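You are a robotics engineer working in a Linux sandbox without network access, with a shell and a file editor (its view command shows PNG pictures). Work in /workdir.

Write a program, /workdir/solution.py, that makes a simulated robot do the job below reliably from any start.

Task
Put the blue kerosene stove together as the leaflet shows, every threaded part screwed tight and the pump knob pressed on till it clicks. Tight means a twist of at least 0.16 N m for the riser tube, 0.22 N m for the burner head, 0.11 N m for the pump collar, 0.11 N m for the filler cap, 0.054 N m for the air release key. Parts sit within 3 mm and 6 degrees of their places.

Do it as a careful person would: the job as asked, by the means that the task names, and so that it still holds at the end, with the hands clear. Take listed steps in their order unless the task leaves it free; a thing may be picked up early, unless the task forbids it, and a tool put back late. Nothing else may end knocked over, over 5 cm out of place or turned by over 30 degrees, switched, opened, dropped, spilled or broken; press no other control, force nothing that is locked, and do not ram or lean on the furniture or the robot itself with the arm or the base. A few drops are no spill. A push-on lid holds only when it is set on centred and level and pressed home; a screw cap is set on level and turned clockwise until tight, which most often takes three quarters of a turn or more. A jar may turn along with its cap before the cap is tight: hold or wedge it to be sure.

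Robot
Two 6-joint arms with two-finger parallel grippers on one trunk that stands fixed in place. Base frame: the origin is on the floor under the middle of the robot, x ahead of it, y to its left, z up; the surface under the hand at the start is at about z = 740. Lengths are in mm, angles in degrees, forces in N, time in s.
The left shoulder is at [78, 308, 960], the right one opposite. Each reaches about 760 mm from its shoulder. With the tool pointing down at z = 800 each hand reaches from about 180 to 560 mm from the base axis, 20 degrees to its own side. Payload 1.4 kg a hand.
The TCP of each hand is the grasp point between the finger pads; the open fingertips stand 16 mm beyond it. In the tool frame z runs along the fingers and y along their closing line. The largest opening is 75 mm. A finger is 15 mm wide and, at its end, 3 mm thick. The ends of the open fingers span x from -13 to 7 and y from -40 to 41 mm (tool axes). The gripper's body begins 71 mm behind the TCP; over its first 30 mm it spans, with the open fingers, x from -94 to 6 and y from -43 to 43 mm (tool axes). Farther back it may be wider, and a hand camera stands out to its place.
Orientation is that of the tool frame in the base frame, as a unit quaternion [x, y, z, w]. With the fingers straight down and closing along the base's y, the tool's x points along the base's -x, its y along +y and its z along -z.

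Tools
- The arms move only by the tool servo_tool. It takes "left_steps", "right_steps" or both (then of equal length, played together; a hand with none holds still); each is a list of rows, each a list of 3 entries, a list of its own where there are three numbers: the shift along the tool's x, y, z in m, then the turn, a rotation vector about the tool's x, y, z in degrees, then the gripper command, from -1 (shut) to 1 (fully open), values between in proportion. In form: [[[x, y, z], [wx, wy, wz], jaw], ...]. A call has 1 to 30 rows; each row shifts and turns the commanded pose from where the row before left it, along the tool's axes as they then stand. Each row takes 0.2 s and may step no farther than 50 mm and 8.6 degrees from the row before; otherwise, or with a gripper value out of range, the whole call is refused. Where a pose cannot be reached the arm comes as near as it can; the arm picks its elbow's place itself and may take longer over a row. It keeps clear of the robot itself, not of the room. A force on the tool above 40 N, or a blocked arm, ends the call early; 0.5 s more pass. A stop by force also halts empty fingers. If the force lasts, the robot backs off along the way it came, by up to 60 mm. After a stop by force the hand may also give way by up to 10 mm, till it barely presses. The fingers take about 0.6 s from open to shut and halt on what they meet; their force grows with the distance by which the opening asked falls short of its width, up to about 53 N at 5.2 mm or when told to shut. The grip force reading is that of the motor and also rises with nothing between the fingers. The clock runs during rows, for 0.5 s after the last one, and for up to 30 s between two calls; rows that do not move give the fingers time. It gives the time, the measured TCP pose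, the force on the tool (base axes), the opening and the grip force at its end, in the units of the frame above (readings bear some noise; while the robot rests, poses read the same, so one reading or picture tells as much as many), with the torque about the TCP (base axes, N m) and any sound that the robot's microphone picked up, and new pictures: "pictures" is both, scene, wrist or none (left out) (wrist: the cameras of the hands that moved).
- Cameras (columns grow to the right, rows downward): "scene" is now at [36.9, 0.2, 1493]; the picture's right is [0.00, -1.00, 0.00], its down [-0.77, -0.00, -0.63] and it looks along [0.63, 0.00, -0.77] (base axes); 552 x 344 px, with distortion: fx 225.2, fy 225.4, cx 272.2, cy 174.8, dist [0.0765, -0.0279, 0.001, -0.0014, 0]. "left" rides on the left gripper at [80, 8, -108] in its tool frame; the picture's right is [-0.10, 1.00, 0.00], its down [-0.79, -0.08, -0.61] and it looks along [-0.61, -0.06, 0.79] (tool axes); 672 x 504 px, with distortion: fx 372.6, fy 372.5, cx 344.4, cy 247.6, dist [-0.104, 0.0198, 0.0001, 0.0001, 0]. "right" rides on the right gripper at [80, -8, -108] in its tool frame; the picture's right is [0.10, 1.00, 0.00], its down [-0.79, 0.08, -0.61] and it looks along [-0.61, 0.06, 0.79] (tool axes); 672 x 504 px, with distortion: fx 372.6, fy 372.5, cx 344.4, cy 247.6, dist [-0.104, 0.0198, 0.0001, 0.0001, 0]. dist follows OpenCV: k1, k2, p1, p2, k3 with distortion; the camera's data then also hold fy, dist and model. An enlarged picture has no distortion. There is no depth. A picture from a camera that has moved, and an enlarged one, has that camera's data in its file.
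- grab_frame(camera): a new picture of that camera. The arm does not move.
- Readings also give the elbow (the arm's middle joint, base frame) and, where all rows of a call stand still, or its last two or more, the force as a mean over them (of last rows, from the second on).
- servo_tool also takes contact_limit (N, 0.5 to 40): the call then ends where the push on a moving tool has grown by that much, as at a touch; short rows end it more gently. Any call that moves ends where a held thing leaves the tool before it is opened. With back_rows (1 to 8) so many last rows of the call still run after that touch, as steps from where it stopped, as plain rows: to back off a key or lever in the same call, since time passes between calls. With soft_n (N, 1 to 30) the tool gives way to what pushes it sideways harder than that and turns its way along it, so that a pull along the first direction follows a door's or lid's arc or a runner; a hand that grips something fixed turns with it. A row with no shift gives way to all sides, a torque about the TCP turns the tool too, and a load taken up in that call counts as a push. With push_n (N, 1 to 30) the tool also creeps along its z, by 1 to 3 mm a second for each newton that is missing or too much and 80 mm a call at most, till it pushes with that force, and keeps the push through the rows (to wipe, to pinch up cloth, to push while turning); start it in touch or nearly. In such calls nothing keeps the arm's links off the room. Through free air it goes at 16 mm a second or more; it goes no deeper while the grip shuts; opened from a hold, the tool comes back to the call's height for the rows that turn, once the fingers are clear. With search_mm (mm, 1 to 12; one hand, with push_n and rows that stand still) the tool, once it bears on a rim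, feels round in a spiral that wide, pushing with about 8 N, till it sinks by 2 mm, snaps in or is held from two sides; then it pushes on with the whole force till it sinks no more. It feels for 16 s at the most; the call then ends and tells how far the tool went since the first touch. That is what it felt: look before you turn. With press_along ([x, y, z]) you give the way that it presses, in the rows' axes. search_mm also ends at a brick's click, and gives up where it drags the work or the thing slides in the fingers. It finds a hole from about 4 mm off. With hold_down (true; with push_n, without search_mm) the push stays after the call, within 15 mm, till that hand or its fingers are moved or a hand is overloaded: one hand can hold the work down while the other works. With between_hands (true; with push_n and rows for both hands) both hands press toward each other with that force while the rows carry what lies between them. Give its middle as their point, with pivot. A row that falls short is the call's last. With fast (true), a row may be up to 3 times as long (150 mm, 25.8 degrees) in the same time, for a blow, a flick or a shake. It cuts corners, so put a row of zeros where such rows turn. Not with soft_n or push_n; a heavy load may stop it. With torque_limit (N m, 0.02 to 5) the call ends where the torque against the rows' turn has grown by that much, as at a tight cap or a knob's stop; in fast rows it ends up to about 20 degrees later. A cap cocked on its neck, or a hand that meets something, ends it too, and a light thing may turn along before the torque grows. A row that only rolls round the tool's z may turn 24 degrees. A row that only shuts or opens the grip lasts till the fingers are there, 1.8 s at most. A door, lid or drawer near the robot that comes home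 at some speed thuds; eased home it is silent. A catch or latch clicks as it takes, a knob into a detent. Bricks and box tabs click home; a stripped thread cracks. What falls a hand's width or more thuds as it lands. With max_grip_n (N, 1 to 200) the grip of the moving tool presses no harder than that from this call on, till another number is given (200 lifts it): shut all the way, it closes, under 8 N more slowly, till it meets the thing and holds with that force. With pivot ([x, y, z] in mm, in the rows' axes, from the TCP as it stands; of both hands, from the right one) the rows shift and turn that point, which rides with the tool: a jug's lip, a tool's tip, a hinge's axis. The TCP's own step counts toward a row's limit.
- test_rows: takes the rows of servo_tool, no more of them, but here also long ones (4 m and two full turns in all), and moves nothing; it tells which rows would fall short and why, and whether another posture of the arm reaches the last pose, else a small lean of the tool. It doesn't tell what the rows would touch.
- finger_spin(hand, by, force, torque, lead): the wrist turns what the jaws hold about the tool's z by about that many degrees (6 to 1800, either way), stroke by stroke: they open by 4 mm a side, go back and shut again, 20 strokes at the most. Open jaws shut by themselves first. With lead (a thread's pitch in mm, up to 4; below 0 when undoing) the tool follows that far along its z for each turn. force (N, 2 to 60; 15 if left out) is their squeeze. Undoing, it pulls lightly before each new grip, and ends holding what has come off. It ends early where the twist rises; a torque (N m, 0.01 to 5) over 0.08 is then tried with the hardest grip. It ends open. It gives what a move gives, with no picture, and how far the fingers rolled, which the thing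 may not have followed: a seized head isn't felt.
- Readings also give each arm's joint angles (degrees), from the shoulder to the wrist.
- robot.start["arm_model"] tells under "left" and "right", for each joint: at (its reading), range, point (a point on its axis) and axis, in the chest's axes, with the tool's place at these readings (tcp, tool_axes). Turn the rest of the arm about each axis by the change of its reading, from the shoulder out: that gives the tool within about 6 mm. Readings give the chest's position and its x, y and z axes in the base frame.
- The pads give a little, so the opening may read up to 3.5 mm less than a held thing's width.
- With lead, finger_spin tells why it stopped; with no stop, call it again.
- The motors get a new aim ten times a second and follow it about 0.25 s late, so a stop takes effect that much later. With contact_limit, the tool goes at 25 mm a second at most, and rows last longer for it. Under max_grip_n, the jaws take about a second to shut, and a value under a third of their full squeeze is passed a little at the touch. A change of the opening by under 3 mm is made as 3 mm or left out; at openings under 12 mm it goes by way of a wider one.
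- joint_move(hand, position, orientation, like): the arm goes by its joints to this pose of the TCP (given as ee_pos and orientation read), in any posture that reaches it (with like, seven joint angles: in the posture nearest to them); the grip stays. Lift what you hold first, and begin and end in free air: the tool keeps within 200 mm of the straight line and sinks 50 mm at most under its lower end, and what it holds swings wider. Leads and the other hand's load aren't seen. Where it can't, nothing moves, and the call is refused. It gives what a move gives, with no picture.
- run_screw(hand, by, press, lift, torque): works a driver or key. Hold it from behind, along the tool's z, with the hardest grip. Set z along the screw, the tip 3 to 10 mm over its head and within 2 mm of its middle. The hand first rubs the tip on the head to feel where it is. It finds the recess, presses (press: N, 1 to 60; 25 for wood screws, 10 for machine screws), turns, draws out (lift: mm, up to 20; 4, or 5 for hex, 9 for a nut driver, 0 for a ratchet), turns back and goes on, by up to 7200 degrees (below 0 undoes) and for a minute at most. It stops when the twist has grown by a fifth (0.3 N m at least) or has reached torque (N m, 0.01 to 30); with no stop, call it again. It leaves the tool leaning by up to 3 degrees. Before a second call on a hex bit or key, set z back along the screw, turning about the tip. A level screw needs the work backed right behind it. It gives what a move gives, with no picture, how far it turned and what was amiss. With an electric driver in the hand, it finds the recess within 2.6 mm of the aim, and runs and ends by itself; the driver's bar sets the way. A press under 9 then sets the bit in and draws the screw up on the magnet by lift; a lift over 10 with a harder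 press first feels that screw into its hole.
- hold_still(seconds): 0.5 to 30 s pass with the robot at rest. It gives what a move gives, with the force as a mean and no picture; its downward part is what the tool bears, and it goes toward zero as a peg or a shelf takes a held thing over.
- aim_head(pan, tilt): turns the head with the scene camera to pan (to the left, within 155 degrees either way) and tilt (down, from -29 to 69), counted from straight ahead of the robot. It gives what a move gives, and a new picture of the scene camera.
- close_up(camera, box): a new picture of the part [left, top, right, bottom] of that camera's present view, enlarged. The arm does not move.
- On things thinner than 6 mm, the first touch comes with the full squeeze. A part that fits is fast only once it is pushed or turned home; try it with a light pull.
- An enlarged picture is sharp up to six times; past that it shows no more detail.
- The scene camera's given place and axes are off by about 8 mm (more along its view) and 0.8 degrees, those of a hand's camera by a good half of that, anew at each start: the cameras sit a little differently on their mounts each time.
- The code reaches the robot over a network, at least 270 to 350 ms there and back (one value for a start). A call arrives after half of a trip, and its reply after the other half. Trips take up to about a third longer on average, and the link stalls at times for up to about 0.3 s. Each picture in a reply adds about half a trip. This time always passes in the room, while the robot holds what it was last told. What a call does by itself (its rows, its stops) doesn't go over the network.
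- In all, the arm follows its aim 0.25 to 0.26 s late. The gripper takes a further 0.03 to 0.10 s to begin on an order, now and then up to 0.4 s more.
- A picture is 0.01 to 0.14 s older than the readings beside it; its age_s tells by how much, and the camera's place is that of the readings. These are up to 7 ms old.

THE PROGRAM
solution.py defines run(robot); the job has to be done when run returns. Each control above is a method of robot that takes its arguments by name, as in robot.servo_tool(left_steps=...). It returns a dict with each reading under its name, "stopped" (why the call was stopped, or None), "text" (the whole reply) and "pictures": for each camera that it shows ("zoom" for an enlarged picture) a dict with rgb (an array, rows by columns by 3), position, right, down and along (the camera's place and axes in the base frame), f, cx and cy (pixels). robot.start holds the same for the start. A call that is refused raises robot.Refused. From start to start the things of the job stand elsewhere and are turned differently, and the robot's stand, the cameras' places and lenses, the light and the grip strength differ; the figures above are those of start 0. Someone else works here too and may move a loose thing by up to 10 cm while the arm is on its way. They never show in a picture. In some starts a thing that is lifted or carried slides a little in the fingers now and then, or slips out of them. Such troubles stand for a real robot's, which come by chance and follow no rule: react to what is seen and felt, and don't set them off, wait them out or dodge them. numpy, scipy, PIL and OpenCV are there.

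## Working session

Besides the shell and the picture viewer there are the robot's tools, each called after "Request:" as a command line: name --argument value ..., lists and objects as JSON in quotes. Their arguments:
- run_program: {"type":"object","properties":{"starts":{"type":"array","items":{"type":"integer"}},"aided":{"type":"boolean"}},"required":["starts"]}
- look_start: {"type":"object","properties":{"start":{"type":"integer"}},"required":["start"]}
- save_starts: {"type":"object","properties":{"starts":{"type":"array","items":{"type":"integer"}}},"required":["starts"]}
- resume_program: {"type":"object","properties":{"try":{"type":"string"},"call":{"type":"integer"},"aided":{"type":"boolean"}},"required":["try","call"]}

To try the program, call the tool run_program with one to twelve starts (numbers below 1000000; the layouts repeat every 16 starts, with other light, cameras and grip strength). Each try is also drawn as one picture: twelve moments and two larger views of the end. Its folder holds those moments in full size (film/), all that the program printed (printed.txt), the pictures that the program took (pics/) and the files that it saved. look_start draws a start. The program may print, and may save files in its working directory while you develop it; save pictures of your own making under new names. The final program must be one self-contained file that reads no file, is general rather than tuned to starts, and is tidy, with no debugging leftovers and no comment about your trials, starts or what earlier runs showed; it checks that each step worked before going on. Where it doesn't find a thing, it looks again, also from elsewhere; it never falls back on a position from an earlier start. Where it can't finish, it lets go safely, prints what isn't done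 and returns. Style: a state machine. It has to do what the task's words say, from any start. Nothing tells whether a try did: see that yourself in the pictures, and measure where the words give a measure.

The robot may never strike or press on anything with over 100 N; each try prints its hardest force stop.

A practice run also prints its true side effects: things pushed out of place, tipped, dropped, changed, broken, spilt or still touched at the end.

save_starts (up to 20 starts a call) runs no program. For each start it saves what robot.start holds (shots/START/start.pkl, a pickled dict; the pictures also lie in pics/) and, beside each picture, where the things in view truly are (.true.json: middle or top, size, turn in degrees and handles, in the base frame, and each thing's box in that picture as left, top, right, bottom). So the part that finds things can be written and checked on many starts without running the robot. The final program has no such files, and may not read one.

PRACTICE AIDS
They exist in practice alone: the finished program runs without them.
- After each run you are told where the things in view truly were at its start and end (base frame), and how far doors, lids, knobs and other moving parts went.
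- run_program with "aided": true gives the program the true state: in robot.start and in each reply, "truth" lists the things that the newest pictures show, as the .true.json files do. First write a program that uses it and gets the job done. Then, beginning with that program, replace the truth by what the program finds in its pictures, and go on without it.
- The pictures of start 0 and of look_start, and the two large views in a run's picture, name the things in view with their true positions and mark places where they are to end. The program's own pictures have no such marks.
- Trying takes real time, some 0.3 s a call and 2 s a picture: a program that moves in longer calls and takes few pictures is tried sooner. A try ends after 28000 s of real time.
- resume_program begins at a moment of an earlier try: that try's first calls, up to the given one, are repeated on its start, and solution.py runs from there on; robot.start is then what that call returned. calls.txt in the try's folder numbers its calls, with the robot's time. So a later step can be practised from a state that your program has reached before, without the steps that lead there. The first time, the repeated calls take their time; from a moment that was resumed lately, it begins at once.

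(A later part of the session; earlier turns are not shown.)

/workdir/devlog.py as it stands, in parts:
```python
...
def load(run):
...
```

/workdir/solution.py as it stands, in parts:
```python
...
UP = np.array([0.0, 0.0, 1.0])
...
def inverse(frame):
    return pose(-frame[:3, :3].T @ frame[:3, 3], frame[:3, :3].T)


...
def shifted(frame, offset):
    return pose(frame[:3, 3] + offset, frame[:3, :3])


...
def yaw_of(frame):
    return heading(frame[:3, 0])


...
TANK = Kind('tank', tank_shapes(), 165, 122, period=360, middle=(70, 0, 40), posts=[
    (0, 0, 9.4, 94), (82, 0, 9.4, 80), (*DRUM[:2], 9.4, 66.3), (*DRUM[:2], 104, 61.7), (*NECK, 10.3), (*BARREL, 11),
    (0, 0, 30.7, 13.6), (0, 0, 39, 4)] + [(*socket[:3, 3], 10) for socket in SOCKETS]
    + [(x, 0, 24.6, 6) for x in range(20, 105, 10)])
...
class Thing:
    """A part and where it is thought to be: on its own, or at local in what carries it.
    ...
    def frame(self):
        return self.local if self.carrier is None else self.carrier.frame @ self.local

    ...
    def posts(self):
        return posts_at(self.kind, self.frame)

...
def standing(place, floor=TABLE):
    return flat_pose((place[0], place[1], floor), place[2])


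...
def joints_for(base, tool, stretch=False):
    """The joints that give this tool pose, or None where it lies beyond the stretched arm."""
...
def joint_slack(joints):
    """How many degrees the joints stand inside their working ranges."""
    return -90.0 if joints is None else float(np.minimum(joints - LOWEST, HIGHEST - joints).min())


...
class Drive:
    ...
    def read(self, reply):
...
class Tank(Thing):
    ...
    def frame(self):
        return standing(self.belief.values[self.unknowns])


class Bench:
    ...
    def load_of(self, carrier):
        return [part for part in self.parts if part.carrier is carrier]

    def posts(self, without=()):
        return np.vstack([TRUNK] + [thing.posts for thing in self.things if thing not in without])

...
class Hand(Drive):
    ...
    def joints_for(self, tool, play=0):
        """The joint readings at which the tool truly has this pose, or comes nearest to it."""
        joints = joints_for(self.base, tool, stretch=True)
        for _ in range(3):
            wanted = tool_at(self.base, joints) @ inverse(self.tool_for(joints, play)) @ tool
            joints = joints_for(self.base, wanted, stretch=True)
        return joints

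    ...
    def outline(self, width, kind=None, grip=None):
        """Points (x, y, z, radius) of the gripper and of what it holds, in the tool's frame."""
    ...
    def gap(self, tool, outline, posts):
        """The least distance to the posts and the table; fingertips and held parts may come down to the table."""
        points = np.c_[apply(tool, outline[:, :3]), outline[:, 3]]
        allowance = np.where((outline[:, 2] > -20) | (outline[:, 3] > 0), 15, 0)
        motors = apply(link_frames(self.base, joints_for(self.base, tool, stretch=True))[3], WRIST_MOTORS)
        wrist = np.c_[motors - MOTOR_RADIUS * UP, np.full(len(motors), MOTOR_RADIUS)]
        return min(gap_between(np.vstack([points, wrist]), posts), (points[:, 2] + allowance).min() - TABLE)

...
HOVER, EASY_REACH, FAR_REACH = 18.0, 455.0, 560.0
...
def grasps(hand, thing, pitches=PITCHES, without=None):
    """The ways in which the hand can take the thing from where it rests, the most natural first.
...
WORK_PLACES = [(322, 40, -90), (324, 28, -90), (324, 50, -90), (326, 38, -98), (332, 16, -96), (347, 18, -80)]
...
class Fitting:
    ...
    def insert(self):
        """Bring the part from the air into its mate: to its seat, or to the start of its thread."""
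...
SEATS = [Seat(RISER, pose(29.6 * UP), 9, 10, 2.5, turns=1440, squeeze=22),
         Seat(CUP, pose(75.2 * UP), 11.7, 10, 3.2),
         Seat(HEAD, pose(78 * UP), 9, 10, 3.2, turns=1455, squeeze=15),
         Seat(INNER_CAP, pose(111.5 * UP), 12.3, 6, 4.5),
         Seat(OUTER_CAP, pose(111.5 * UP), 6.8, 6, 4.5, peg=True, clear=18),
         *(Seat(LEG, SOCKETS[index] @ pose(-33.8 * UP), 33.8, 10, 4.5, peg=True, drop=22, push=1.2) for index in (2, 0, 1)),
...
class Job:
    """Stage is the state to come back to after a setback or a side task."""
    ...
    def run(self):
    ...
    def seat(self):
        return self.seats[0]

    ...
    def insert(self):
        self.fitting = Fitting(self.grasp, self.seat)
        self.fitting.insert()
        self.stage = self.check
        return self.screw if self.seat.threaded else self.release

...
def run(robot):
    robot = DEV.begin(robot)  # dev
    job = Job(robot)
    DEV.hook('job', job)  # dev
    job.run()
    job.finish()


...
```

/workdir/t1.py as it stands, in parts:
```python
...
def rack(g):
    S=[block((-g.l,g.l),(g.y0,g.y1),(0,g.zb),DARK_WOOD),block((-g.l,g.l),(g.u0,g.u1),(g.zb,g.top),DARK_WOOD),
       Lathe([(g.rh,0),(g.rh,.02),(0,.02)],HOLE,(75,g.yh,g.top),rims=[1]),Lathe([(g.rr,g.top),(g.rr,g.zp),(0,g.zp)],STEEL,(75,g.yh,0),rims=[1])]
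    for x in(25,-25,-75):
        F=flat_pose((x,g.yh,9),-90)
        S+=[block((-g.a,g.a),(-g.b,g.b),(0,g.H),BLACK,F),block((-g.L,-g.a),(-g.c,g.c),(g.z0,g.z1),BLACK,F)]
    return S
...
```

```bash
cd /workdir && cat rp.py; cat dv2.py; cat why.py; cat leg4.py | head -60; cat src/d_chain.py
```

```text
import pickle,sys
def entries(d):
    f=open(f'/workdir/runs/{d}/log.pkl','rb')
    while True:
        try: yield pickle.load(f)
        except Exception: return
if __name__=='__main__':
  d,a,b=sys.argv[1],float(sys.argv[2]),float(sys.argv[3])
  for e in entries(d):
    if not e[0].startswith('note') and a<=e[2].get('time_s',-1)<=b:
        s='right' if 'right_steps' in e[1] or e[1].get('hand')=='right' else 'left'
        st=e[1].get(s+'_steps',[])
        print(e[2]['time_s'],e[0],{k:v for k,v in e[1].items() if 'steps' not in k and k not in('position','orientation','like')},''.join('S' if r[2]==-1 else 'o' for r in st),round(sum(r[1][2] for r in st),1),'roll',e[2].get(s+'_joint angles',[0])[-1],'w',e[2].get(s+'_grip_width'),e[2].get(s+'_grip_force'),'F',e[2].get(s+'_wrist_force'),e[2].get('heard') or '',(e[2].get('stopped') or '')[:70])
from dv import *
from k_fitting import *
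import pickle,glob
KINDS={k.name:k for k in list(globals().values()) if isinstance(k,Kind) and not k.angle}
def loadd(d):
    out=[]
    with open(glob.glob(f'/workdir/runs/{d}')[0]+'/log.pkl','rb') as f:
        while True:
            try: out.append(pickle.load(f))
            except EOFError: return out
def noted(d,only=None):
    "views with the notes that follow them, by picture number"
    out={}; last=None; state=None
    for n,k,r in loadd(d):
        if 'truth' in r: state=r
        for c,p in r.get('pictures',{}).items(): last=p
        if n=='note:view' and (only is None or last['n'] in only):
            v=View(rgb(last)); v.frame=k['frame']; v.note=k; v.state=state; v.n=last['n']
            v.gripper=[(gripper_shapes(k['width']),k['tool'])] if k.get('tool') is not None else []
            v.things=[Thing(KINDS[a],b) for a,b in k['things']]; out[last['n']]=v
    return out
def overlay(v,things=None,s=1.0,crop=None,grip=True):
    things=v.things if things is None else things
    Es=[Edges(v,t.kind.shapes,t.frame,v.gripper+[(o.kind.shapes,o.frame) for o in things if o is not t],TABLE,4) for t in things]
    if grip and v.gripper: Es.append(Edges(v,finger_shapes(v.note['width']),v.note['tool'],[(o.kind.shapes,o.frame) for o in things],TABLE,4))
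    return draw(v,Es,s,crop=crop)
def side(ims,name='a',cols=None):
    cols=cols or len(ims); H=max(i.shape[0] for i in ims); W=max(i.shape[1] for i in ims)
    ims=[cv2.copyMakeBorder(i,0,H-i.shape[0],0,W-i.shape[1],0) for i in ims]; ims+=[ims[0]*0]*(-len(ims)%cols)
    cv2.imwrite(f'/workdir/v/{name}.png',np.vstack([np.hstack(ims[i:i+cols]) for i in range(0,len(ims),cols)]))
import sys; from dv2 import *
import tp
from l_job import SEATS
DEV.say=lambda *a:None
def rebuild(d,pic):
    b,L,R=tp.world(int(d.split('start')[1])%16); last=None
    for n,k,r in loadd(d):
        for p in r.get('pictures',{}).values(): last=p['n']
        if n=='note:view':
            th=k['things']
            if last>=pic: break
    b.parts={}; b.legs=[]
    for name,f in th:
        if name=='tank': b.tank=Tank(b.belief,f)
        elif name=='rack': b.rack=Thing(RACK,f)
        else:
            t=Thing(KINDS[name],f)
            if name in('leg','pump plunger') and norm(f[:3,3]-b.rack.place)<100: t.set(f,b.rack)
            elif f[2,3]>745: t.set(f,b.tank)
            if name=='leg': b.legs.append(t)
            else: b.parts[t.kind]=t
    return b,L,R
if __name__=='__main__':
    b,L,R=rebuild(sys.argv[1],int(sys.argv[2]))
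    print('tank',b.tank.place,yaw_of(b.tank.frame),'rack',b.rack.place,yaw_of(b.rack.frame),[(k.name[-6:],t.place[:2].round()) for k,t in b.parts.items()])
    for leg in b.legs:
        print(leg.place.round(),[(g.pitch,round(yaw_of(g.local)),round(L.joints_for(g.tool)[5])) for g in grasps(L,leg)])
    for s in SEATS[5:8]:
        for hold,w in LEG.holds:
            out=[]
            for p in PITCHES:
                g=Grasp(L,b.legs[0],hold,w,p); o=placings(L,b.tank.frame@s.local,s.yaws,inverse(g.local),w,(4,s.entry-3),[b.legs[0]])
                out.append(f'{p}:{o[0][2]:.0f}/{o[0][1]:.0f}'+('' if seatings(L,b.legs[0],s,inverse(g.local),w) else 'x') if o else '')
            print(round(yaw_of(s.local)),round(yaw_of(g.local)),' '.join(out))
from tp import *
from l_job import SEATS
DEV.say=lambda *a:None
H=[('s0',flat_pose(135*UP,0),7.6),('s180',flat_pose(135*UP,180),7.6),('l0',flat_pose(108*UP,0),7.6),('l180',flat_pose(108*UP,180),7.6),('x90',flat_pose((-13.35,0,139.5),90),36.5),('x270',flat_pose((-13.35,0,139.5),270),36.5)]
P=(-20,-10,0,10,20,28,35)
print('RACK: min slack (gap) per hold/pitch, best leg')
for n in range(16):
    b,L,R=world(n); out=[]
    for name,h,w in H:
        if name in('s0','l0','x90'): pass
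        o=''
        for p in P:
            best=-99
            for leg in b.legs:
                g=Grasp(L,leg,h,w,p); T=(g.tool,g.before(g.back),g.lifted)
                s=min(joint_slack(L.joints_for(t)) for t in T)
                if s>-3 and min(L.gap(t,L.outline(g.jaw),b.posts([leg])) for t in T)>3: best=max(best,s)
            if best>-3: o+=f' {p}:{best:.0f}'
        if o: out.append(name+' '+' '.join(o.split()[:3]))
    print(n,b.rack.place[:2].round(),round(yaw_of(b.rack.frame)),'|'.join(out))
print('SOCKET -60')
b,L,R=world(0)
for k in list(b.parts): 
    if k is not PLUNGER: del b.parts[k]
for place in [(322,40,-90),(334,30,-90),(345,20,-90),(345,20,-82),(340,25,-98),(355,10,-90)]:
    b.tank=Tank(b.belief,standing(place))
    for s in SEATS[:5]: b.parts[s.kind]=Thing(s.kind,s.local,b.tank)
    out=[]
    for name,h,w in H:
        o=''
        for p in P:
            g=Grasp(L,b.legs[0],h,w,p); T=[shifted(b.tank.frame@SEATS[5].local,z*UP)@g.local for z in (4,52)]
            s=min(joint_slack(L.joints_for(t)) for t in T); gp=min(L.gap(t,L.outline(w+10),b.posts([b.legs[0]])) for t in T)
            if s>-3 and gp>-5: o+=f' {p}:{s:.0f}/{gp:.0f}'
        if o and name not in('s0','l0'): out.append(name+o)
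    print(place,'|'.join(out))
from c_search import *


# ---------------------------------------------------------------------------
# Kinematics. Joints: swivel, shoulder, elbow, wrist pitch, wrist yaw, roll
# ---------------------------------------------------------------------------

SHOULDER, UPPER_ARM, FOREARM, WRIST, HAND = vec(20, 0, 0), vec(0, 0, 264), vec(245, 0, 60), 74.0, vec(44, 0, 166.3)
# Near its full stretch the arm strays from its readings, so the elbow is kept well bent.
LOWEST, HIGHEST = vec(-140, -80, 44, -84, -84, -114), vec(140, 112, 168, 84, 84, 114)
# Swivelled farther toward the other side, the arm meets the trunk.
INWARD_SWIVEL = 67


def link_frames(base, joints):
    """The frames at the six joints and the tool's frame."""
    swivel, shoulder, elbow, pitch, yaw, roll = joints
    frames = [flat_pose(base, swivel)]
    for offset, rotation in ((SHOULDER, turn([0, shoulder, 0])), (UPPER_ARM, turn([0, elbow - 90, 0])),
                             (FOREARM, turn([0, pitch - 90, 0])), (-UP * WRIST, turn([yaw, 0, 0])),
                             (0 * UP, TOOL_DOWN @ turn([0, 0, roll])), (HAND, None)):
        frames.append(frames[-1] @ pose(offset, rotation))
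    return frames


def tool_at(base, joints):
    return link_frames(base, joints)[-1]


def joints_for(base, tool, stretch=False):
    """The joints that give this tool pose, or None where it lies beyond the stretched arm."""
    wrist = apply(tool, -HAND) - base
    swivel = heading(wrist)
    axes = turn([0, 0, -swivel]) @ tool[:3, :3] @ TOOL_DOWN
    tilt = math.atan2(axes[0, 2], axes[2, 2])
    yaw = -math.degrees(math.asin(np.clip(axes[1, 2], -1, 1)))
    roll = -math.degrees(math.atan2(axes[1, 0], axes[1, 1]))
    out, up = math.hypot(*wrist[:2]) + WRIST * math.sin(tilt) - SHOULDER[0], wrist[2] + WRIST * math.cos(tilt)
    upper, fore = norm(UPPER_ARM), norm(FOREARM)
    cosine = (out * out + up * up - upper ** 2 - fore ** 2) / (2 * upper * fore)
    if abs(cosine) > 1 and not stretch:
        return None
    bend = math.acos(np.clip(cosine, -1, 1))
    shoulder = math.degrees(math.atan2(out, up) - math.atan2(fore * math.sin(bend), upper + fore * math.cos(bend)))
    elbow = math.degrees(bend + math.atan2(FOREARM[2], FOREARM[0]))
    return vec(swivel, shoulder, elbow, math.degrees(tilt) + 180 - shoulder - elbow, yaw, roll)


def joint_slack(joints):
    """How many degrees the joints stand inside their working ranges."""
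    return -90.0 if joints is None else float(np.minimum(joints - LOWEST, HIGHEST - joints).min())


def joint_twists(base, joints, point):
    """Per joint, the motion of a point on the tool (mm per radian) and the joint's axis."""
    frames = link_frames(base, joints)
    axes = np.array([frame[:3, column] for frame, column in zip(frames, (2, 1, 1, 1, 0, 2))])
    return np.cross(axes, point - np.array([frame[:3, 3] for frame in frames[:6]])), axes
```

```bash
cd /workdir && cat devtap.py | head -80; cat build.py
```

```text
"development taps; every use in src ends with '# dev'"
import os, numpy as np
np.set_printoptions(precision=1,suppress=True,linewidth=200)
def fmt(a):
    if isinstance(a,np.ndarray): return '['+' '.join(fmt(x) for x in a)+']'
    if isinstance(a,(float,np.floating)): return (f'{a:.2f}' if abs(a)<1 else f'{a:.1f}').replace('0.','.',1 if abs(a)<1 else 0)
    if isinstance(a,(list,tuple)): return '('+' '.join(fmt(x) for x in a)+')'
    return str(a)
class Dev:
    robot=None; f=None; start=0
    def begin(s,robot):
        from devlog import Log
        s.robot=Log(robot); s.robot.say=s.say; s.f=open('dev.txt','w'); s.start=int(os.getcwd().split('start')[-1].split('_')[0]); return s.robot
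    def say(s,*a):
        if s.f: s.f.write(f"{s.robot.last.get('time_s',0):.0f}s c{s.robot.calls} p{s.robot._n} "+' '.join(fmt(x) for x in a)+'\n'); s.f.flush()
        else: print(*(fmt(x) for x in a))
    hooks={}
    def hook(s,name,*a):
        if name in s.hooks: s.hooks[name](*a)
    def option(s,name,f,v): return s.hooks[name](f,v) if name in s.hooks else v
    def view(s,v,bench,hand=None):
        if s.robot: s.robot.note('view',frame=v.frame,tool=hand and v.tool,width=hand and hand.width,side=hand and hand.side,things=[(t.kind.name,t.frame) for t in bench.things])
    def truth(s,name,near=None):
        "true (x, y, foot z, top z, yaw, tilt) in the true tank's frame"
        T={}
        for t in s.robot.last.get('truth',()): T.setdefault(t['name'],[]).append(t)
        s.tank=T.get('stove tank',[getattr(s,'tank',None)])[0]
        L=T.get({'leg':'stove leg','tank':'stove tank'}.get(name,name))
        if not L or not s.tank: return '-'
        a=np.radians(s.tank['yaw']); R=np.array([[np.cos(a),np.sin(a)],[-np.sin(a),np.cos(a)]])
        if name=='tank': return 'T',np.array(s.tank['centre'][:2])-68.3*R[0],s.tank['yaw'],s.tank['tilt']
        L=[('T',R@(np.array(t['centre'][:2])-s.tank['centre'][:2])+[68.3,0],t['foot_top_z'][0]-740,t['foot_top_z'][1]-740,(t['yaw']-s.tank['yaw']+180)%360-180,t['tilt']) for t in L]
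        return L if near is None else min(L,key=lambda t:np.linalg.norm(t[1]-near))
DEV=Dev()
"python3 build.py [final] : src/*.py -> solution.py"
import sys,glob,re
final='final' in sys.argv
out=[] if final else ["import sys; sys.path.insert(0,'/workdir')\n"]
for f in sorted(glob.glob('/workdir/src/*.py')):
    L=[l for l in open(f) if not re.match(r'from [a-z]_\w+ import \*',l) and not(final and l.rstrip().endswith('# dev'))]
    out.append(''.join(L).strip('\n')+'\n\n\n')
if len(sys.argv)>1 and not final: out.append(open(sys.argv[1]).read())
s=re.sub(r'\n{4,}','\n\n\n',''.join(out)).rstrip()+'\n'
s=re.sub(r'\n\n\n(    def |    @)',r'\n\n\1',s)
open('/workdir/solution.py','w').write(s); compile(s,'solution.py','exec'); print(s.count('\n'),'lines')
```

```bash
cd /workdir && cat > replay.py <<'E'
"job,m=replay('028_start533',71): runs that try's program on its logged replies up to a call"
import pickle,cv2,types,sys,numpy as np
sys.path.insert(0,'/workdir')
import devtap
class Stop(BaseException): pass
class Fake:
    class Refused(Exception): pass
    def __init__(s,d,stop):
        s.f=open(f'/workdir/runs/{d}/log.pkl','rb'); s.d=d; s.stop=stop; s.calls=0; s._n=0; s.last={}; s.start=s.next()[2]
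    def next(s):
        while True:
            e=pickle.load(s.f)
            if not e[0].startswith('note'): break
        for p in e[2]['pictures'].values():
            p['rgb']=cv2.imread(f"/workdir/runs/{s.d}/p/"+p['file'].split('/')[-1])[:,:,::-1].copy(); s._n=p['n']
        s.last.update({a:b for a,b in e[2].items() if a in('time_s','truth')})
        return e
    def note(s,*a,**k): pass
    def __getattr__(s,name):
        def g(**k):
            s.calls+=1
            if s.calls>s.stop: raise Stop()
            if not s.__dict__.get('ahead'): s.ahead=s.next()
            if s.ahead[2]['call']>s.calls: raise s.Refused('refused')
            e,s.ahead=s.ahead,None
            if e[0]!=name: print('DIVERGED',s.calls,name,e[0]); raise Stop()
            return e[2]
        return g
def replay(d,stop,src=None,loud=False):
    m=types.ModuleType('sol'); exec(compile(open(src or f'/workdir/runs/{d}/solution.py').read(),'sol','exec'),m.__dict__)
    r=Fake(d,stop); D=m.DEV; D.robot=r; say=D.say
    if not loud: D.say=lambda *a:None
    job=m.Job(r)
    try: job.run()
    except Stop: pass
    D.say=say
    return job,m
E
cat > t_a.py <<'E'
from replay import *
for stop in (24,71):
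    job,m=replay('028_start533',stop); globals().update({k:v for k,v in m.__dict__.items() if not k.startswith('__')})
    b,L=job.bench,job.left; seat=SEATS[5]; old=b.tank
    print('stop',stop,b.tank.place,b.rack.place,yaw_of(b.rack.frame),b.belief.values[L.unknowns].round(1))
    for place in [None]*(stop>30)+WORK_PLACES:
        if place: b.tank=Thing(TANK,standing(place))
        print(place)
        for leg in b.load_of(b.rack)[:3]:
            out=[]
            for g in grasps(L,leg):
                fr=b.tank.frame@seat.local
                T=[shifted(fr,h*UP)@inverse(g.grip) for h in (4,seat.entry-3,seat.clear+HOVER)]
                sl=[joint_slack(L.joints_for(t)) for t in T]
                if min(sl)>-4: out.append((g.pitch,round(yaw_of(g.local)),np.round(sl).tolist(),round(L.gap(T[0],L.outline(g.width+10),b.posts([leg]))),L.joints_for(T[0]).round().tolist()))
            print('  ',leg.place.round(),len(grasps(L,leg)),out)
    b.tank=old
E
OMP_NUM_THREADS=1 python3 t_a.py 2>&1 | cut -c1-420
```

```text
stop 24 [556.9  61.4 740. ] [494.6 295.2 740. ] -89.93227423486813 [-0.4 -0.3 -0.2 -2.4 -0.5  0.9  0.2  0.   0.   0.1  0.2  0.1  0.  -0.2 -0.1 -0.2 -0.   0.  -3.8  2.5  1.5  0.  -0.6  0.  -1.9  0.2 -0.5  0.4 -0.2 -0.2]
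(322, 40, -90)
   [495. 270. 749.] 8 [(10, 0, [22.0, 16.0, 11.0], -17, [-54.0, 21.0, 98.0, 62.0, 9.0, -85.0]), (20, 0, [21.0, 15.0, 11.0], -32, [-59.0, 21.0, 99.0, 63.0, 20.0, -90.0]), (28, 0, [19.0, 14.0, 9.0], -40, [-63.0, 22.0, 98.0, 64.0, 27.0, -95.0]), (35, 0, [15.0, 12.0, 8.0], -46, [-66.0, 23.0, 98.0, 66.0, 34.0, -99.0]), (42, 0, [10.0, 10.0, 5.0], -49, [-69.0, 25.0, 97.0, 69.0, 41.0, -104.0]), (47, 0, [6.0, 6.0, 3.0], -50, 
   [495. 320. 749.] 8 [(0, -90, [16.0, 10.0, 5.0], 47, [-54.0, 30.0, 84.0, 68.0, 0.0, 4.0]), (10, 0, [22.0, 16.0, 11.0], -17, [-54.0, 21.0, 98.0, 62.0, 9.0, -85.0]), (20, 0, [21.0, 15.0, 11.0], -32, [-59.0, 21.0, 99.0, 63.0, 20.0, -90.0]), (28, 0, [19.0, 14.0, 9.0], -40, [-63.0, 22.0, 98.0, 64.0, 27.0, -95.0]), (35, 0, [15.0, 12.0, 8.0], -46, [-66.0, 23.0, 98.0, 66.0, 34.0, -99.0]), (42, 0, [10.0, 10.0, 5.0], -49, [-
   [495. 370. 749.] 12 [(0, -90, [16.0, 10.0, 5.0], 47, [-54.0, 30.0, 84.0, 68.0, 0.0, 4.0]), (10, 0, [22.0, 16.0, 11.0], -17, [-54.0, 21.0, 98.0, 62.0, 9.0, -85.0]), (20, 0, [21.0, 15.0, 11.0], -32, [-59.0, 21.0, 99.0, 63.0, 20.0, -90.0]), (28, 0, [19.0, 14.0, 9.0], -40, [-63.0, 22.0, 98.0, 64.0, 27.0, -95.0]), (35, 0, [15.0, 12.0, 8.0], -46, [-66.0, 23.0, 98.0, 66.0, 34.0, -99.0]), (42, 0, [10.0, 10.0, 5.0], -49, [
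(324, 28, -90)
   [495. 270. 749.] 8 [(10, 0, [21.0, 15.0, 10.0], -15, [-55.0, 23.0, 95.0, 63.0, 9.0, -86.0]), (20, 0, [20.0, 14.0, 10.0], -29, [-60.0, 23.0, 95.0, 64.0, 20.0, -91.0]), (28, 0, [18.0, 13.0, 8.0], -37, [-63.0, 24.0, 95.0, 66.0, 27.0, -95.0]), (35, 0, [14.0, 11.0, 6.0], -42, [-67.0, 26.0, 94.0, 68.0, 34.0, -100.0]), (42, 0, [10.0, 8.0, 4.0], -45, [-70.0, 28.0, 93.0, 70.0, 41.0, -104.0]), (47, 0, [6.0, 5.0, 1.0], -46, 
   [495. 320. 749.] 8 [(0, -90, [14.0, 9.0, 4.0], 47, [-55.0, 33.0, 80.0, 70.0, 0.0, 3.0]), (10, 0, [21.0, 15.0, 10.0], -15, [-55.0, 23.0, 95.0, 63.0, 9.0, -86.0]), (20, 0, [20.0, 14.0, 10.0], -29, [-60.0, 23.0, 95.0, 64.0, 20.0, -91.0]), (28, 0, [18.0, 13.0, 8.0], -37, [-63.0, 24.0, 95.0, 66.0, 27.0, -95.0]), (35, 0, [14.0, 11.0, 6.0], -42, [-67.0, 26.0, 94.0, 68.0, 34.0, -100.0]), (42, 0, [10.0, 8.0, 4.0], -45, [-7
   [495. 370. 749.] 12 [(0, -90, [14.0, 9.0, 4.0], 47, [-55.0, 33.0, 80.0, 70.0, 0.0, 3.0]), (10, 0, [21.0, 15.0, 10.0], -15, [-55.0, 23.0, 95.0, 63.0, 9.0, -86.0]), (20, 0, [20.0, 14.0, 10.0], -29, [-60.0, 23.0, 95.0, 64.0, 20.0, -91.0]), (28, 0, [18.0, 13.0, 8.0], -37, [-63.0, 24.0, 95.0, 66.0, 27.0, -95.0]), (35, 0, [14.0, 11.0, 6.0], -42, [-67.0, 26.0, 94.0, 68.0, 34.0, -100.0]), (42, 0, [10.0, 8.0, 4.0], -45, [-
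(324, 50, -90)
   [495. 270. 749.] 8 [(10, 0, [22.0, 17.0, 12.0], -14, [-53.0, 19.0, 101.0, 62.0, 9.0, -84.0]), (20, 0, [22.0, 16.0, 12.0], -29, [-58.0, 19.0, 101.0, 62.0, 20.0, -89.0]), (28, 0, [20.0, 15.0, 11.0], -39, [-62.0, 20.0, 101.0, 63.0, 28.0, -94.0]), (35, 0, [16.0, 14.0, 9.0], -44, [-65.0, 21.0, 100.0, 65.0, 34.0, -98.0]), (42, 0, [11.0, 11.0, 7.0], -48, [-68.0, 23.0, 100.0, 67.0, 41.0, -103.0]), (47, 0, [7.0, 7.0, 4.0],
   [495. 320. 749.] 8 [(0, -90, [17.0, 11.0, 6.0], 52, [-53.0, 29.0, 87.0, 67.0, 0.0, 5.0]), (10, 0, [22.0, 17.0, 12.0], -14, [-53.0, 19.0, 101.0, 62.0, 9.0, -84.0]), (20, 0, [22.0, 16.0, 12.0], -29, [-58.0, 19.0, 101.0, 62.0, 20.0, -89.0]), (28, 0, [20.0, 15.0, 11.0], -39, [-62.0, 20.0, 101.0, 63.0, 28.0, -94.0]), (35, 0, [16.0, 14.0, 9.0], -44, [-65.0, 21.0, 100.0, 65.0, 34.0, -98.0]), (42, 0, [11.0, 11.0, 7.0], -4
   [495. 370. 749.] 12 [(0, -90, [17.0, 11.0, 6.0], 52, [-53.0, 29.0, 87.0, 67.0, 0.0, 5.0]), (10, 0, [22.0, 17.0, 12.0], -14, [-53.0, 19.0, 101.0, 62.0, 9.0, -84.0]), (20, 0, [22.0, 16.0, 12.0], -29, [-58.0, 19.0, 101.0, 62.0, 20.0, -89.0]), (28, 0, [20.0, 15.0, 11.0], -39, [-62.0, 20.0, 101.0, 63.0, 28.0, -94.0]), (35, 0, [16.0, 14.0, 9.0], -44, [-65.0, 21.0, 100.0, 65.0, 34.0, -98.0]), (42, 0, [11.0, 11.0, 7.0], -
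(326, 38, -98)
   [495. 270. 749.] 8 [(10, 0, [24.0, 18.0, 13.0], -22, [-53.0, 19.0, 100.0, 60.0, 9.0, -77.0]), (20, 0, [25.0, 19.0, 15.0], -36, [-58.0, 18.0, 103.0, 59.0, 19.0, -81.0]), (28, 0, [26.0, 20.0, 15.0], -45, [-62.0, 18.0, 104.0, 58.0, 27.0, -85.0]), (35, 0, [25.0, 20.0, 15.0], -52, [-66.0, 18.0, 105.0, 59.0, 35.0, -89.0]), (42, 0, [21.0, 19.0, 14.0], -56, [-69.0, 20.0, 105.0, 59.0, 42.0, -93.0]), (47, 0, [17.0, 17.0, 13
   [495. 320. 749.] 8 [(0, -90, [16.0, 11.0, 6.0], 63, [-55.0, 29.0, 86.0, 68.0, 0.0, 12.0]), (10, 0, [24.0, 18.0, 13.0], -22, [-53.0, 19.0, 100.0, 60.0, 9.0, -77.0]), (20, 0, [25.0, 19.0, 15.0], -36, [-58.0, 18.0, 103.0, 59.0, 19.0, -81.0]), (28, 0, [26.0, 20.0, 15.0], -45, [-62.0, 18.0, 104.0, 58.0, 27.0, -85.0]), (35, 0, [25.0, 20.0, 15.0], -52, [-66.0, 18.0, 105.0, 59.0, 35.0, -89.0]), (42, 0, [21.0, 19.0, 14.0],
   [495. 370. 749.] 12 [(0, -90, [16.0, 11.0, 6.0], 63, [-55.0, 29.0, 86.0, 68.0, 0.0, 12.0]), (10, 0, [24.0, 18.0, 13.0], -22, [-53.0, 19.0, 100.0, 60.0, 9.0, -77.0]), (20, 0, [25.0, 19.0, 15.0], -36, [-58.0, 18.0, 103.0, 59.0, 19.0, -81.0]), (28, 0, [26.0, 20.0, 15.0], -45, [-62.0, 18.0, 104.0, 58.0, 27.0, -85.0]), (35, 0, [25.0, 20.0, 15.0], -52, [-66.0, 18.0, 105.0, 59.0, 35.0, -89.0]), (42, 0, [21.0, 19.0, 14.0]
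(332, 16, -96)
   [495. 270. 749.] 8 [(10, 0, [21.0, 15.0, 11.0], -15, [-55.0, 24.0, 93.0, 63.0, 9.0, -80.0]), (20, 0, [22.0, 16.0, 12.0], -30, [-59.0, 23.0, 95.0, 62.0, 19.0, -85.0]), (28, 0, [22.0, 16.0, 12.0], -39, [-63.0, 24.0, 96.0, 62.0, 28.0, -88.0]), (35, 0, [21.0, 16.0, 11.0], -45, [-66.0, 24.0, 96.0, 63.0, 35.0, -92.0]), (42, 0, [18.0, 14.0, 10.0], -48, [-69.0, 26.0, 96.0, 64.0, 41.0, -96.0]), (47, 0, [14.0, 13.0, 8.0], -
   [495. 320. 749.] 8 [(0, -90, [13.0, 8.0, 3.0], 61, [-56.0, 35.0, 77.0, 71.0, 0.0, 9.0]), (10, 0, [21.0, 15.0, 11.0], -15, [-55.0, 24.0, 93.0, 63.0, 9.0, -80.0]), (20, 0, [22.0, 16.0, 12.0], -30, [-59.0, 23.0, 95.0, 62.0, 19.0, -85.0]), (28, 0, [22.0, 16.0, 12.0], -39, [-63.0, 24.0, 96.0, 62.0, 28.0, -88.0]), (35, 0, [21.0, 16.0, 11.0], -45, [-66.0, 24.0, 96.0, 63.0, 35.0, -92.0]), (42, 0, [18.0, 14.0, 10.0], -48, 
   [495. 370. 749.] 12 [(0, -90, [13.0, 8.0, 3.0], 61, [-56.0, 35.0, 77.0, 71.0, 0.0, 9.0]), (10, 0, [21.0, 15.0, 11.0], -15, [-55.0, 24.0, 93.0, 63.0, 9.0, -80.0]), (20, 0, [22.0, 16.0, 12.0], -30, [-59.0, 23.0, 95.0, 62.0, 19.0, -85.0]), (28, 0, [22.0, 16.0, 12.0], -39, [-63.0, 24.0, 96.0, 62.0, 28.0, -88.0]), (35, 0, [21.0, 16.0, 11.0], -45, [-66.0, 24.0, 96.0, 63.0, 35.0, -92.0]), (42, 0, [18.0, 14.0, 10.0], -48,
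(347, 18, -80)
   [495. 270. 749.] 8 [(10, 0, [16.0, 10.0, 5.0], 31, [-53.0, 31.0, 84.0, 68.0, 9.0, -94.0]), (20, 0, [13.0, 7.0, 2.0], 22, [-57.0, 32.0, 82.0, 71.0, 19.0, -99.0]), (28, 0, [10.0, 4.0, -1.0], 17, [-61.0, 34.0, 80.0, 74.0, 27.0, -104.0])]
   [495. 320. 749.] 8 [(0, -90, [9.0, 3.0, -2.0], 61, [-52.0, 41.0, 67.0, 75.0, 0.0, -4.0]), (10, 0, [16.0, 10.0, 5.0], 31, [-53.0, 31.0, 84.0, 68.0, 9.0, -94.0]), (20, 0, [13.0, 7.0, 2.0], 22, [-57.0, 32.0, 82.0, 71.0, 19.0, -99.0]), (28, 0, [10.0, 4.0, -1.0], 17, [-61.0, 34.0, 80.0, 74.0, 27.0, -104.0])]
   [495. 370. 749.] 12 [(0, -90, [9.0, 3.0, -2.0], 61, [-52.0, 41.0, 67.0, 75.0, 0.0, -4.0]), (10, 0, [16.0, 10.0, 5.0], 31, [-53.0, 31.0, 84.0, 68.0, 9.0, -94.0]), (20, 0, [13.0, 7.0, 2.0], 22, [-57.0, 32.0, 82.0, 71.0, 19.0, -99.0]), (28, 0, [10.0, 4.0, -1.0], 17, [-61.0, 34.0, 80.0, 74.0, 27.0, -104.0])]
stop 71 [316.7  50.3 740. ] [494.6 295.2 740. ] -89.93227423486813 [-0.5 -1.   0.4 -2.7 -0.1  0.5 -0.   0.   0.   0.1  0.2  0.1  0.  -0.6  0.2 -0.4 -0.1  0.  -0.2  3.3  2.3  0.2  0.1  0.5 -1.5 -0.1 -1.9  0.2 -0.6 -0.3]
None
   [495. 270. 749.] 7 [(10, 0, [21.0, 15.0, 10.0], -19, [-53.0, 20.0, 100.0, 63.0, 10.0, -87.0]), (20, 0, [20.0, 14.0, 9.0], -34, [-58.0, 20.0, 100.0, 64.0, 20.0, -92.0]), (28, 0, [17.0, 12.0, 8.0], -42, [-62.0, 21.0, 99.0, 66.0, 27.0, -97.0]), (35, 0, [12.0, 10.0, 5.0], -48, [-66.0, 23.0, 98.0, 68.0, 34.0, -102.0]), (42, 0, [7.0, 7.0, 2.0], -51, [-69.0, 25.0, 97.0, 72.0, 40.0, -107.0]), (47, 0, [3.0, 3.0, -0.0], -52
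   [495. 320. 749.] 7 [(10, 0, [21.0, 15.0, 10.0], -19, [-53.0, 20.0, 100.0, 63.0, 10.0, -87.0]), (20, 0, [20.0, 14.0, 9.0], -34, [-58.0, 20.0, 100.0, 64.0, 20.0, -92.0]), (28, 0, [17.0, 12.0, 8.0], -42, [-62.0, 21.0, 99.0, 66.0, 27.0, -97.0]), (35, 0, [12.0, 10.0, 5.0], -48, [-66.0, 23.0, 98.0, 68.0, 34.0, -102.0]), (42, 0, [7.0, 7.0, 2.0], -51, [-69.0, 25.0, 97.0, 72.0, 40.0, -107.0]), (47, 0, [3.0, 3.0, -0.0], -52
   [495. 370. 749.] 10 [(10, 0, [21.0, 15.0, 10.0], -19, [-53.0, 20.0, 100.0, 63.0, 10.0, -87.0]), (20, 0, [20.0, 14.0, 9.0], -34, [-58.0, 20.0, 100.0, 64.0, 20.0, -92.0]), (28, 0, [17.0, 12.0, 8.0], -42, [-62.0, 21.0, 99.0, 66.0, 27.0, -97.0]), (35, 0, [12.0, 10.0, 5.0], -48, [-66.0, 23.0, 98.0, 68.0, 34.0, -102.0]), (42, 0, [7.0, 7.0, 2.0], -51, [-69.0, 25.0, 97.0, 72.0, 40.0, -107.0]), (47, 0, [3.0, 3.0, -0.0], -5
(322, 40, -90)
   [495. 270. 749.] 7 [(10, 0, [21.0, 15.0, 10.0], -17, [-54.0, 21.0, 97.0, 63.0, 9.0, -85.0]), (20, 0, [20.0, 14.0, 10.0], -32, [-59.0, 21.0, 98.0, 64.0, 20.0, -90.0]), (28, 0, [19.0, 13.0, 8.0], -40, [-62.0, 22.0, 97.0, 65.0, 27.0, -95.0]), (35, 0, [15.0, 11.0, 6.0], -46, [-66.0, 24.0, 97.0, 67.0, 34.0, -99.0]), (42, 0, [10.0, 8.0, 4.0], -49, [-69.0, 26.0, 96.0, 70.0, 41.0, -104.0]), (47, 0, [6.0, 6.0, 1.0], -50, [
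   [495. 320. 749.] 7 [(10, 0, [21.0, 15.0, 10.0], -17, [-54.0, 21.0, 97.0, 63.0, 9.0, -85.0]), (20, 0, [20.0, 14.0, 10.0], -32, [-59.0, 21.0, 98.0, 64.0, 20.0, -90.0]), (28, 0, [19.0, 13.0, 8.0], -40, [-62.0, 22.0, 97.0, 65.0, 27.0, -95.0]), (35, 0, [15.0, 11.0, 6.0], -46, [-66.0, 24.0, 97.0, 67.0, 34.0, -99.0]), (42, 0, [10.0, 8.0, 4.0], -49, [-69.0, 26.0, 96.0, 70.0, 41.0, -104.0]), (47, 0, [6.0, 6.0, 1.0], -50, [
   [495. 370. 749.] 10 [(10, 0, [21.0, 15.0, 10.0], -17, [-54.0, 21.0, 97.0, 63.0, 9.0, -85.0]), (20, 0, [20.0, 14.0, 10.0], -32, [-59.0, 21.0, 98.0, 64.0, 20.0, -90.0]), (28, 0, [19.0, 13.0, 8.0], -40, [-62.0, 22.0, 97.0, 65.0, 27.0, -95.0]), (35, 0, [15.0, 11.0, 6.0], -46, [-66.0, 24.0, 97.0, 67.0, 34.0, -99.0]), (42, 0, [10.0, 8.0, 4.0], -49, [-69.0, 26.0, 96.0, 70.0, 41.0, -104.0]), (47, 0, [6.0, 6.0, 1.0], -50, 
(324, 28, -90)
   [495. 270. 749.] 7 [(10, 0, [19.0, 14.0, 9.0], -15, [-54.0, 24.0, 94.0, 65.0, 10.0, -86.0]), (20, 0, [19.0, 13.0, 8.0], -29, [-59.0, 24.0, 94.0, 65.0, 20.0, -91.0]), (28, 0, [17.0, 11.0, 7.0], -37, [-63.0, 25.0, 94.0, 67.0, 27.0, -95.0]), (35, 0, [14.0, 9.0, 5.0], -42, [-66.0, 26.0, 93.0, 69.0, 34.0, -100.0]), (42, 0, [9.0, 7.0, 2.0], -45, [-69.0, 28.0, 92.0, 72.0, 41.0, -105.0]), (47, 0, [6.0, 4.0, -0.0], -46, [-
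   [495. 320. 749.] 7 [(10, 0, [19.0, 14.0, 9.0], -15, [-54.0, 24.0, 94.0, 65.0, 10.0, -86.0]), (20, 0, [19.0, 13.0, 8.0], -29, [-59.0, 24.0, 94.0, 65.0, 20.0, -91.0]), (28, 0, [17.0, 11.0, 7.0], -37, [-63.0, 25.0, 94.0, 67.0, 27.0, -95.0]), (35, 0, [14.0, 9.0, 5.0], -42, [-66.0, 26.0, 93.0, 69.0, 34.0, -100.0]), (42, 0, [9.0, 7.0, 2.0], -45, [-69.0, 28.0, 92.0, 72.0, 41.0, -105.0]), (47, 0, [6.0, 4.0, -0.0], -46, [-
   [495. 370. 749.] 10 [(10, 0, [19.0, 14.0, 9.0], -15, [-54.0, 24.0, 94.0, 65.0, 10.0, -86.0]), (20, 0, [19.0, 13.0, 8.0], -29, [-59.0, 24.0, 94.0, 65.0, 20.0, -91.0]), (28, 0, [17.0, 11.0, 7.0], -37, [-63.0, 25.0, 94.0, 67.0, 27.0, -95.0]), (35, 0, [14.0, 9.0, 5.0], -42, [-66.0, 26.0, 93.0, 69.0, 34.0, -100.0]), (42, 0, [9.0, 7.0, 2.0], -45, [-69.0, 28.0, 92.0, 72.0, 41.0, -105.0]), (47, 0, [6.0, 4.0, -0.0], -46, [
(324, 50, -90)
   [495. 270. 749.] 7 [(10, 0, [21.0, 16.0, 11.0], -14, [-52.0, 20.0, 99.0, 63.0, 9.0, -84.0]), (20, 0, [21.0, 15.0, 11.0], -29, [-57.0, 20.0, 100.0, 63.0, 20.0, -89.0]), (28, 0, [20.0, 14.0, 9.0], -39, [-61.0, 20.0, 100.0, 64.0, 27.0, -94.0]), (35, 0, [16.0, 12.0, 8.0], -44, [-65.0, 22.0, 99.0, 66.0, 34.0, -98.0]), (42, 0, [11.0, 10.0, 5.0], -48, [-68.0, 24.0, 98.0, 69.0, 41.0, -103.0]), (47, 0, [7.0, 7.0, 3.0], -49
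   [495. 320. 749.] 7 [(10, 0, [21.0, 16.0, 11.0], -14, [-52.0, 20.0, 99.0, 63.0, 9.0, -84.0]), (20, 0, [21.0, 15.0, 11.0], -29, [-57.0, 20.0, 100.0, 63.0, 20.0, -89.0]), (28, 0, [20.0, 14.0, 9.0], -39, [-61.0, 20.0, 100.0, 64.0, 27.0, -94.0]), (35, 0, [16.0, 12.0, 8.0], -44, [-65.0, 22.0, 99.0, 66.0, 34.0, -98.0]), (42, 0, [11.0, 10.0, 5.0], -48, [-68.0, 24.0, 98.0, 69.0, 41.0, -103.0]), (47, 0, [7.0, 7.0, 3.0], -49
   [495. 370. 749.] 10 [(10, 0, [21.0, 16.0, 11.0], -14, [-52.0, 20.0, 99.0, 63.0, 9.0, -84.0]), (20, 0, [21.0, 15.0, 11.0], -29, [-57.0, 20.0, 100.0, 63.0, 20.0, -89.0]), (28, 0, [20.0, 14.0, 9.0], -39, [-61.0, 20.0, 100.0, 64.0, 27.0, -94.0]), (35, 0, [16.0, 12.0, 8.0], -44, [-65.0, 22.0, 99.0, 66.0, 34.0, -98.0]), (42, 0, [11.0, 10.0, 5.0], -48, [-68.0, 24.0, 98.0, 69.0, 41.0, -103.0]), (47, 0, [7.0, 7.0, 3.0], -4
(326, 38, -98)
   [495. 270. 749.] 7 [(10, 0, [23.0, 17.0, 12.0], -22, [-53.0, 20.0, 99.0, 61.0, 9.0, -77.0]), (20, 0, [24.0, 18.0, 14.0], -36, [-58.0, 18.0, 101.0, 60.0, 19.0, -81.0]), (28, 0, [24.0, 19.0, 14.0], -45, [-62.0, 18.0, 103.0, 60.0, 27.0, -85.0]), (35, 0, [24.0, 18.0, 14.0], -52, [-65.0, 19.0, 103.0, 60.0, 34.0, -89.0]), (42, 0, [21.0, 17.0, 13.0], -56, [-69.0, 20.0, 104.0, 61.0, 41.0, -93.0]), (47, 0, [17.0, 16.0, 12.
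   [495. 320. 749.] 7 [(10, 0, [23.0, 17.0, 12.0], -22, [-53.0, 20.0, 99.0, 61.0, 9.0, -77.0]), (20, 0, [24.0, 18.0, 14.0], -36, [-58.0, 18.0, 101.0, 60.0, 19.0, -81.0]), (28, 0, [24.0, 19.0, 14.0], -45, [-62.0, 18.0, 103.0, 60.0, 27.0, -85.0]), (35, 0, [24.0, 18.0, 14.0], -52, [-65.0, 19.0, 103.0, 60.0, 34.0, -89.0]), (42, 0, [21.0, 17.0, 13.0], -56, [-69.0, 20.0, 104.0, 61.0, 41.0, -93.0]), (47, 0, [17.0, 16.0, 12.
   [495. 370. 749.] 10 [(10, 0, [23.0, 17.0, 12.0], -22, [-53.0, 20.0, 99.0, 61.0, 9.0, -77.0]), (20, 0, [24.0, 18.0, 14.0], -36, [-58.0, 18.0, 101.0, 60.0, 19.0, -81.0]), (28, 0, [24.0, 19.0, 14.0], -45, [-62.0, 18.0, 103.0, 60.0, 27.0, -85.0]), (35, 0, [24.0, 18.0, 14.0], -52, [-65.0, 19.0, 103.0, 60.0, 34.0, -89.0]), (42, 0, [21.0, 17.0, 13.0], -56, [-69.0, 20.0, 104.0, 61.0, 41.0, -93.0]), (47, 0, [17.0, 16.0, 12
(332, 16, -96)
   [495. 270. 749.] 7 [(10, 0, [20.0, 14.0, 10.0], -15, [-54.0, 25.0, 92.0, 64.0, 9.0, -80.0]), (20, 0, [21.0, 15.0, 10.0], -30, [-59.0, 24.0, 94.0, 63.0, 19.0, -84.0]), (28, 0, [21.0, 15.0, 10.0], -39, [-63.0, 24.0, 94.0, 63.0, 27.0, -88.0]), (35, 0, [20.0, 14.0, 10.0], -45, [-66.0, 25.0, 95.0, 64.0, 34.0, -92.0]), (42, 0, [18.0, 13.0, 8.0], -48, [-69.0, 26.0, 95.0, 66.0, 41.0, -96.0]), (47, 0, [14.0, 11.0, 7.0], -4
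   [495. 320. 749.] 7 [(10, 0, [20.0, 14.0, 10.0], -15, [-54.0, 25.0, 92.0, 64.0, 9.0, -80.0]), (20, 0, [21.0, 15.0, 10.0], -30, [-59.0, 24.0, 94.0, 63.0, 19.0, -84.0]), (28, 0, [21.0, 15.0, 10.0], -39, [-63.0, 24.0, 94.0, 63.0, 27.0, -88.0]), (35, 0, [20.0, 14.0, 10.0], -45, [-66.0, 25.0, 95.0, 64.0, 34.0, -92.0]), (42, 0, [18.0, 13.0, 8.0], -48, [-69.0, 26.0, 95.0, 66.0, 41.0, -96.0]), (47, 0, [14.0, 11.0, 7.0], -4
   [495. 370. 749.] 10 [(10, 0, [20.0, 14.0, 10.0], -15, [-54.0, 25.0, 92.0, 64.0, 9.0, -80.0]), (20, 0, [21.0, 15.0, 10.0], -30, [-59.0, 24.0, 94.0, 63.0, 19.0, -84.0]), (28, 0, [21.0, 15.0, 10.0], -39, [-63.0, 24.0, 94.0, 63.0, 27.0, -88.0]), (35, 0, [20.0, 14.0, 10.0], -45, [-66.0, 25.0, 95.0, 64.0, 34.0, -92.0]), (42, 0, [18.0, 13.0, 8.0], -48, [-69.0, 26.0, 95.0, 66.0, 41.0, -96.0]), (47, 0, [14.0, 11.0, 7.0], -
(347, 18, -80)
   [495. 270. 749.] 7 [(10, 0, [14.0, 9.0, 4.0], 31, [-53.0, 31.0, 83.0, 70.0, 10.0, -94.0]), (20, 0, [11.0, 6.0, 1.0], 22, [-57.0, 33.0, 81.0, 73.0, 19.0, -99.0]), (28, 0, [8.0, 3.0, -2.0], 17, [-60.0, 35.0, 78.0, 76.0, 27.0, -104.0])]
   [495. 320. 749.] 7 [(10, 0, [14.0, 9.0, 4.0], 31, [-53.0, 31.0, 83.0, 70.0, 10.0, -94.0]), (20, 0, [11.0, 6.0, 1.0], 22, [-57.0, 33.0, 81.0, 73.0, 19.0, -99.0]), (28, 0, [8.0, 3.0, -2.0], 17, [-60.0, 35.0, 78.0, 76.0, 27.0, -104.0])]
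   [495. 370. 749.] 10 [(10, 0, [14.0, 9.0, 4.0], 31, [-53.0, 31.0, 83.0, 70.0, 10.0, -94.0]), (20, 0, [11.0, 6.0, 1.0], 22, [-57.0, 33.0, 81.0, 73.0, 19.0, -99.0]), (28, 0, [8.0, 3.0, -2.0], 17, [-60.0, 35.0, 78.0, 76.0, 27.0, -104.0])]
```

```bash
cd /workdir && grep -h "twins" runs/02[4-8]_*/dev.txt | awk '{ $1="";$2="";$3=""; print}' | sort | uniq -c | sort -k3,4 -k5,5n | awk '{printf "%s %s %s; ", $4,$5,$6} END {print ""}' | fold -w 200; grep -n "put filler\|REPLY\|lowered" runs/027_start533/dev.txt | cut -c1-220 | head; cat src/f_belief.py | head -5; grep -n "def lose" -B32 -A14 src/c_models.py
```

```text
cap -.00 -.00; cap .26 .51; cap .35 .86; cap .37 .89; cap .37 .92; cap .38 .90; cap .41 .89; cap .42 .92; cap .45 .93; cap .47 .94; cap .48 .93; cap .49 .94; cap .49 .96; cap .51 .95; cap .52 .92; cap
 .52 .95; cap .52 .97; cap .53 .76; cap .53 .93; cap .53 .94; cap .53 .96; cap .53 .97; cap .54 .97; cap .54 .96; cap .55 .84; cap .55 .94; cap .55 .97; cap .56 .96; cap .56 .97; cap .57 .98; cap .58 
.96; cap .59 .83; cap .59 .86; cap .59 .97; cap .60 .95; cap .60 .98; cap .61 .96; cap .61 .95; cap .61 .97; cap .62 .96; cap .62 .97; cap .62 .95; cap .63 .96; cap .63 .95; cap .63 .98; cap .63 .97; 
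cap .64 .93; cap .64 .96; cap .64 .98; cap .64 .97; cap .65 .93; cap .65 .94; cap .65 .96; cap .65 .97; cap .66 .97; cap .66 .96; cap .67 .81; cap .67 .90; cap .67 .96; cap .67 .97; cap .68 .95; cap .
68 .96; cap .68 .98; cap .69 .96; cap .69 .97; cap .70 .95; cap .70 .98; cap .71 .98; cap .73 .96; cap .73 .97; cap .74 .97; cap .75 .95; cap .77 .95; cap .78 .96; cap .80 .94; collar -.00 -.00; colla
r .84 .72; collar .84 .95; collar .88 .76; collar .89 .95; collar .92 .84; collar .93 .86; collar .93 .93; collar .94 .89; collar .95 .86; collar .95 .87; collar .95 .89; collar .95 .90; 
66:212s c91 p27 REPLY servo_tool {'left hand out of reach, approached as far as the arm can': "row 25 (row 25: the arm would meet the robot's body; short by 33.0 mm and 1.0 degrees)"}
67:214s c93 p27 REPLY servo_tool {'left hand out of reach, approached as far as the arm can': "row 1 (row 1: the arm would meet the robot's body; short by 24.0 mm and 1.0 degrees)"}
68:217s c95 p27 REPLY servo_tool {'heard': 'thud'}
69:219s c96 p27 put filler cap 0 [297.3 -247.8 740.0] (T [305.3 -120.9] -9.0 32.0 156.0 152)
642:1360s c643 p106 put filler cap 0 [352.0 -301.6 740.0] (T [319.4 -64.6] -10.0 33.0 154.0 152)
655:1387s c657 p109 put filler cap 100 [333.4 -299.9 740.0] (T [316.3 -74.2] -9.0 41.0 -118.0 101)
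668:1417s c670 p112 put filler cap 101 [336.1 -298.9 740.0] (T [315.5 -73.0] -9.0 41.0 58.0 101)
681:1445s c683 p115 put filler cap 17 [334.5 -300.0 740.0] (T [318.0 -75.6] .00 24.0 -67.0 0)
from e_arm import *


# ---------------------------------------------------------------------------
# What is known of the arms' and cameras' errors and of the tank's place
196-    @property
197-    def place(self):
198-        return self.frame[:3, 3]
199-
200-    @property
201-    def middle(self):
202-        return apply(self.frame, self.kind.middle)
203-
204-    @property
205-    def posts(self):
206-        return posts_at(self.kind, self.frame)
207-
208-    @property
209-    def ways(self):
210-        return self.kind.upright.ways if self.fallen else [self.kind]
211-
212-    def set(self, frame, kind=None):
213-        self.kind, self.local, self.carrier, self.known = kind or self.kind, frame, None, True
214-
215-    def lay(self, frame):
216-        """It is let go in this pose on the table, and falls into the nearest way of resting."""
217-        kind = min(self.kind.ways, key=lambda way: (abs(way.angle - lean_of(frame) + 2), -way.rest[2, :3] @ frame[2, :3]))
218-        axis = 2 if kind.angle else 0
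219-        self.set(standing([*apply(frame, self.kind.middle)[:2], heading(frame[:3, axis]) - heading(kind.rest[:3, axis])]), kind)
220-        self.fallen = lean_of(frame) > 5
221-
222-    def doubt(self):
223-        """It was not found by touch: a loose part is to be looked at again, one already in doubt to be searched for."""
224-        if self.fallen:
225-            self.lose()
226-        self.fallen = self.carrier is None
227-
228:    def lose(self):
229-        self.local, self.kind, self.carrier = standing([*self.middle[:2], 0]), self.kind.upright, None
230-        self.known, self.fallen = False, True
231-
232-
233-def standing(place, floor=TABLE):
234-    return flat_pose((place[0], place[1], floor), place[2])
235-
236-
237-@lru_cache(maxsize=None)
238-def hull_points(width):
239-    """Points on the outside of the gripper and its camera, about 10 mm apart where they may come near things."""
240-    points = []
241-    for z in np.r_[15.5, 8, np.arange(-2.7, -57, -9)]:
242-        back = np.interp(-z, [-15.5, 2.7, 45, 57], [-7, -21.6, -58.8, -75])
```

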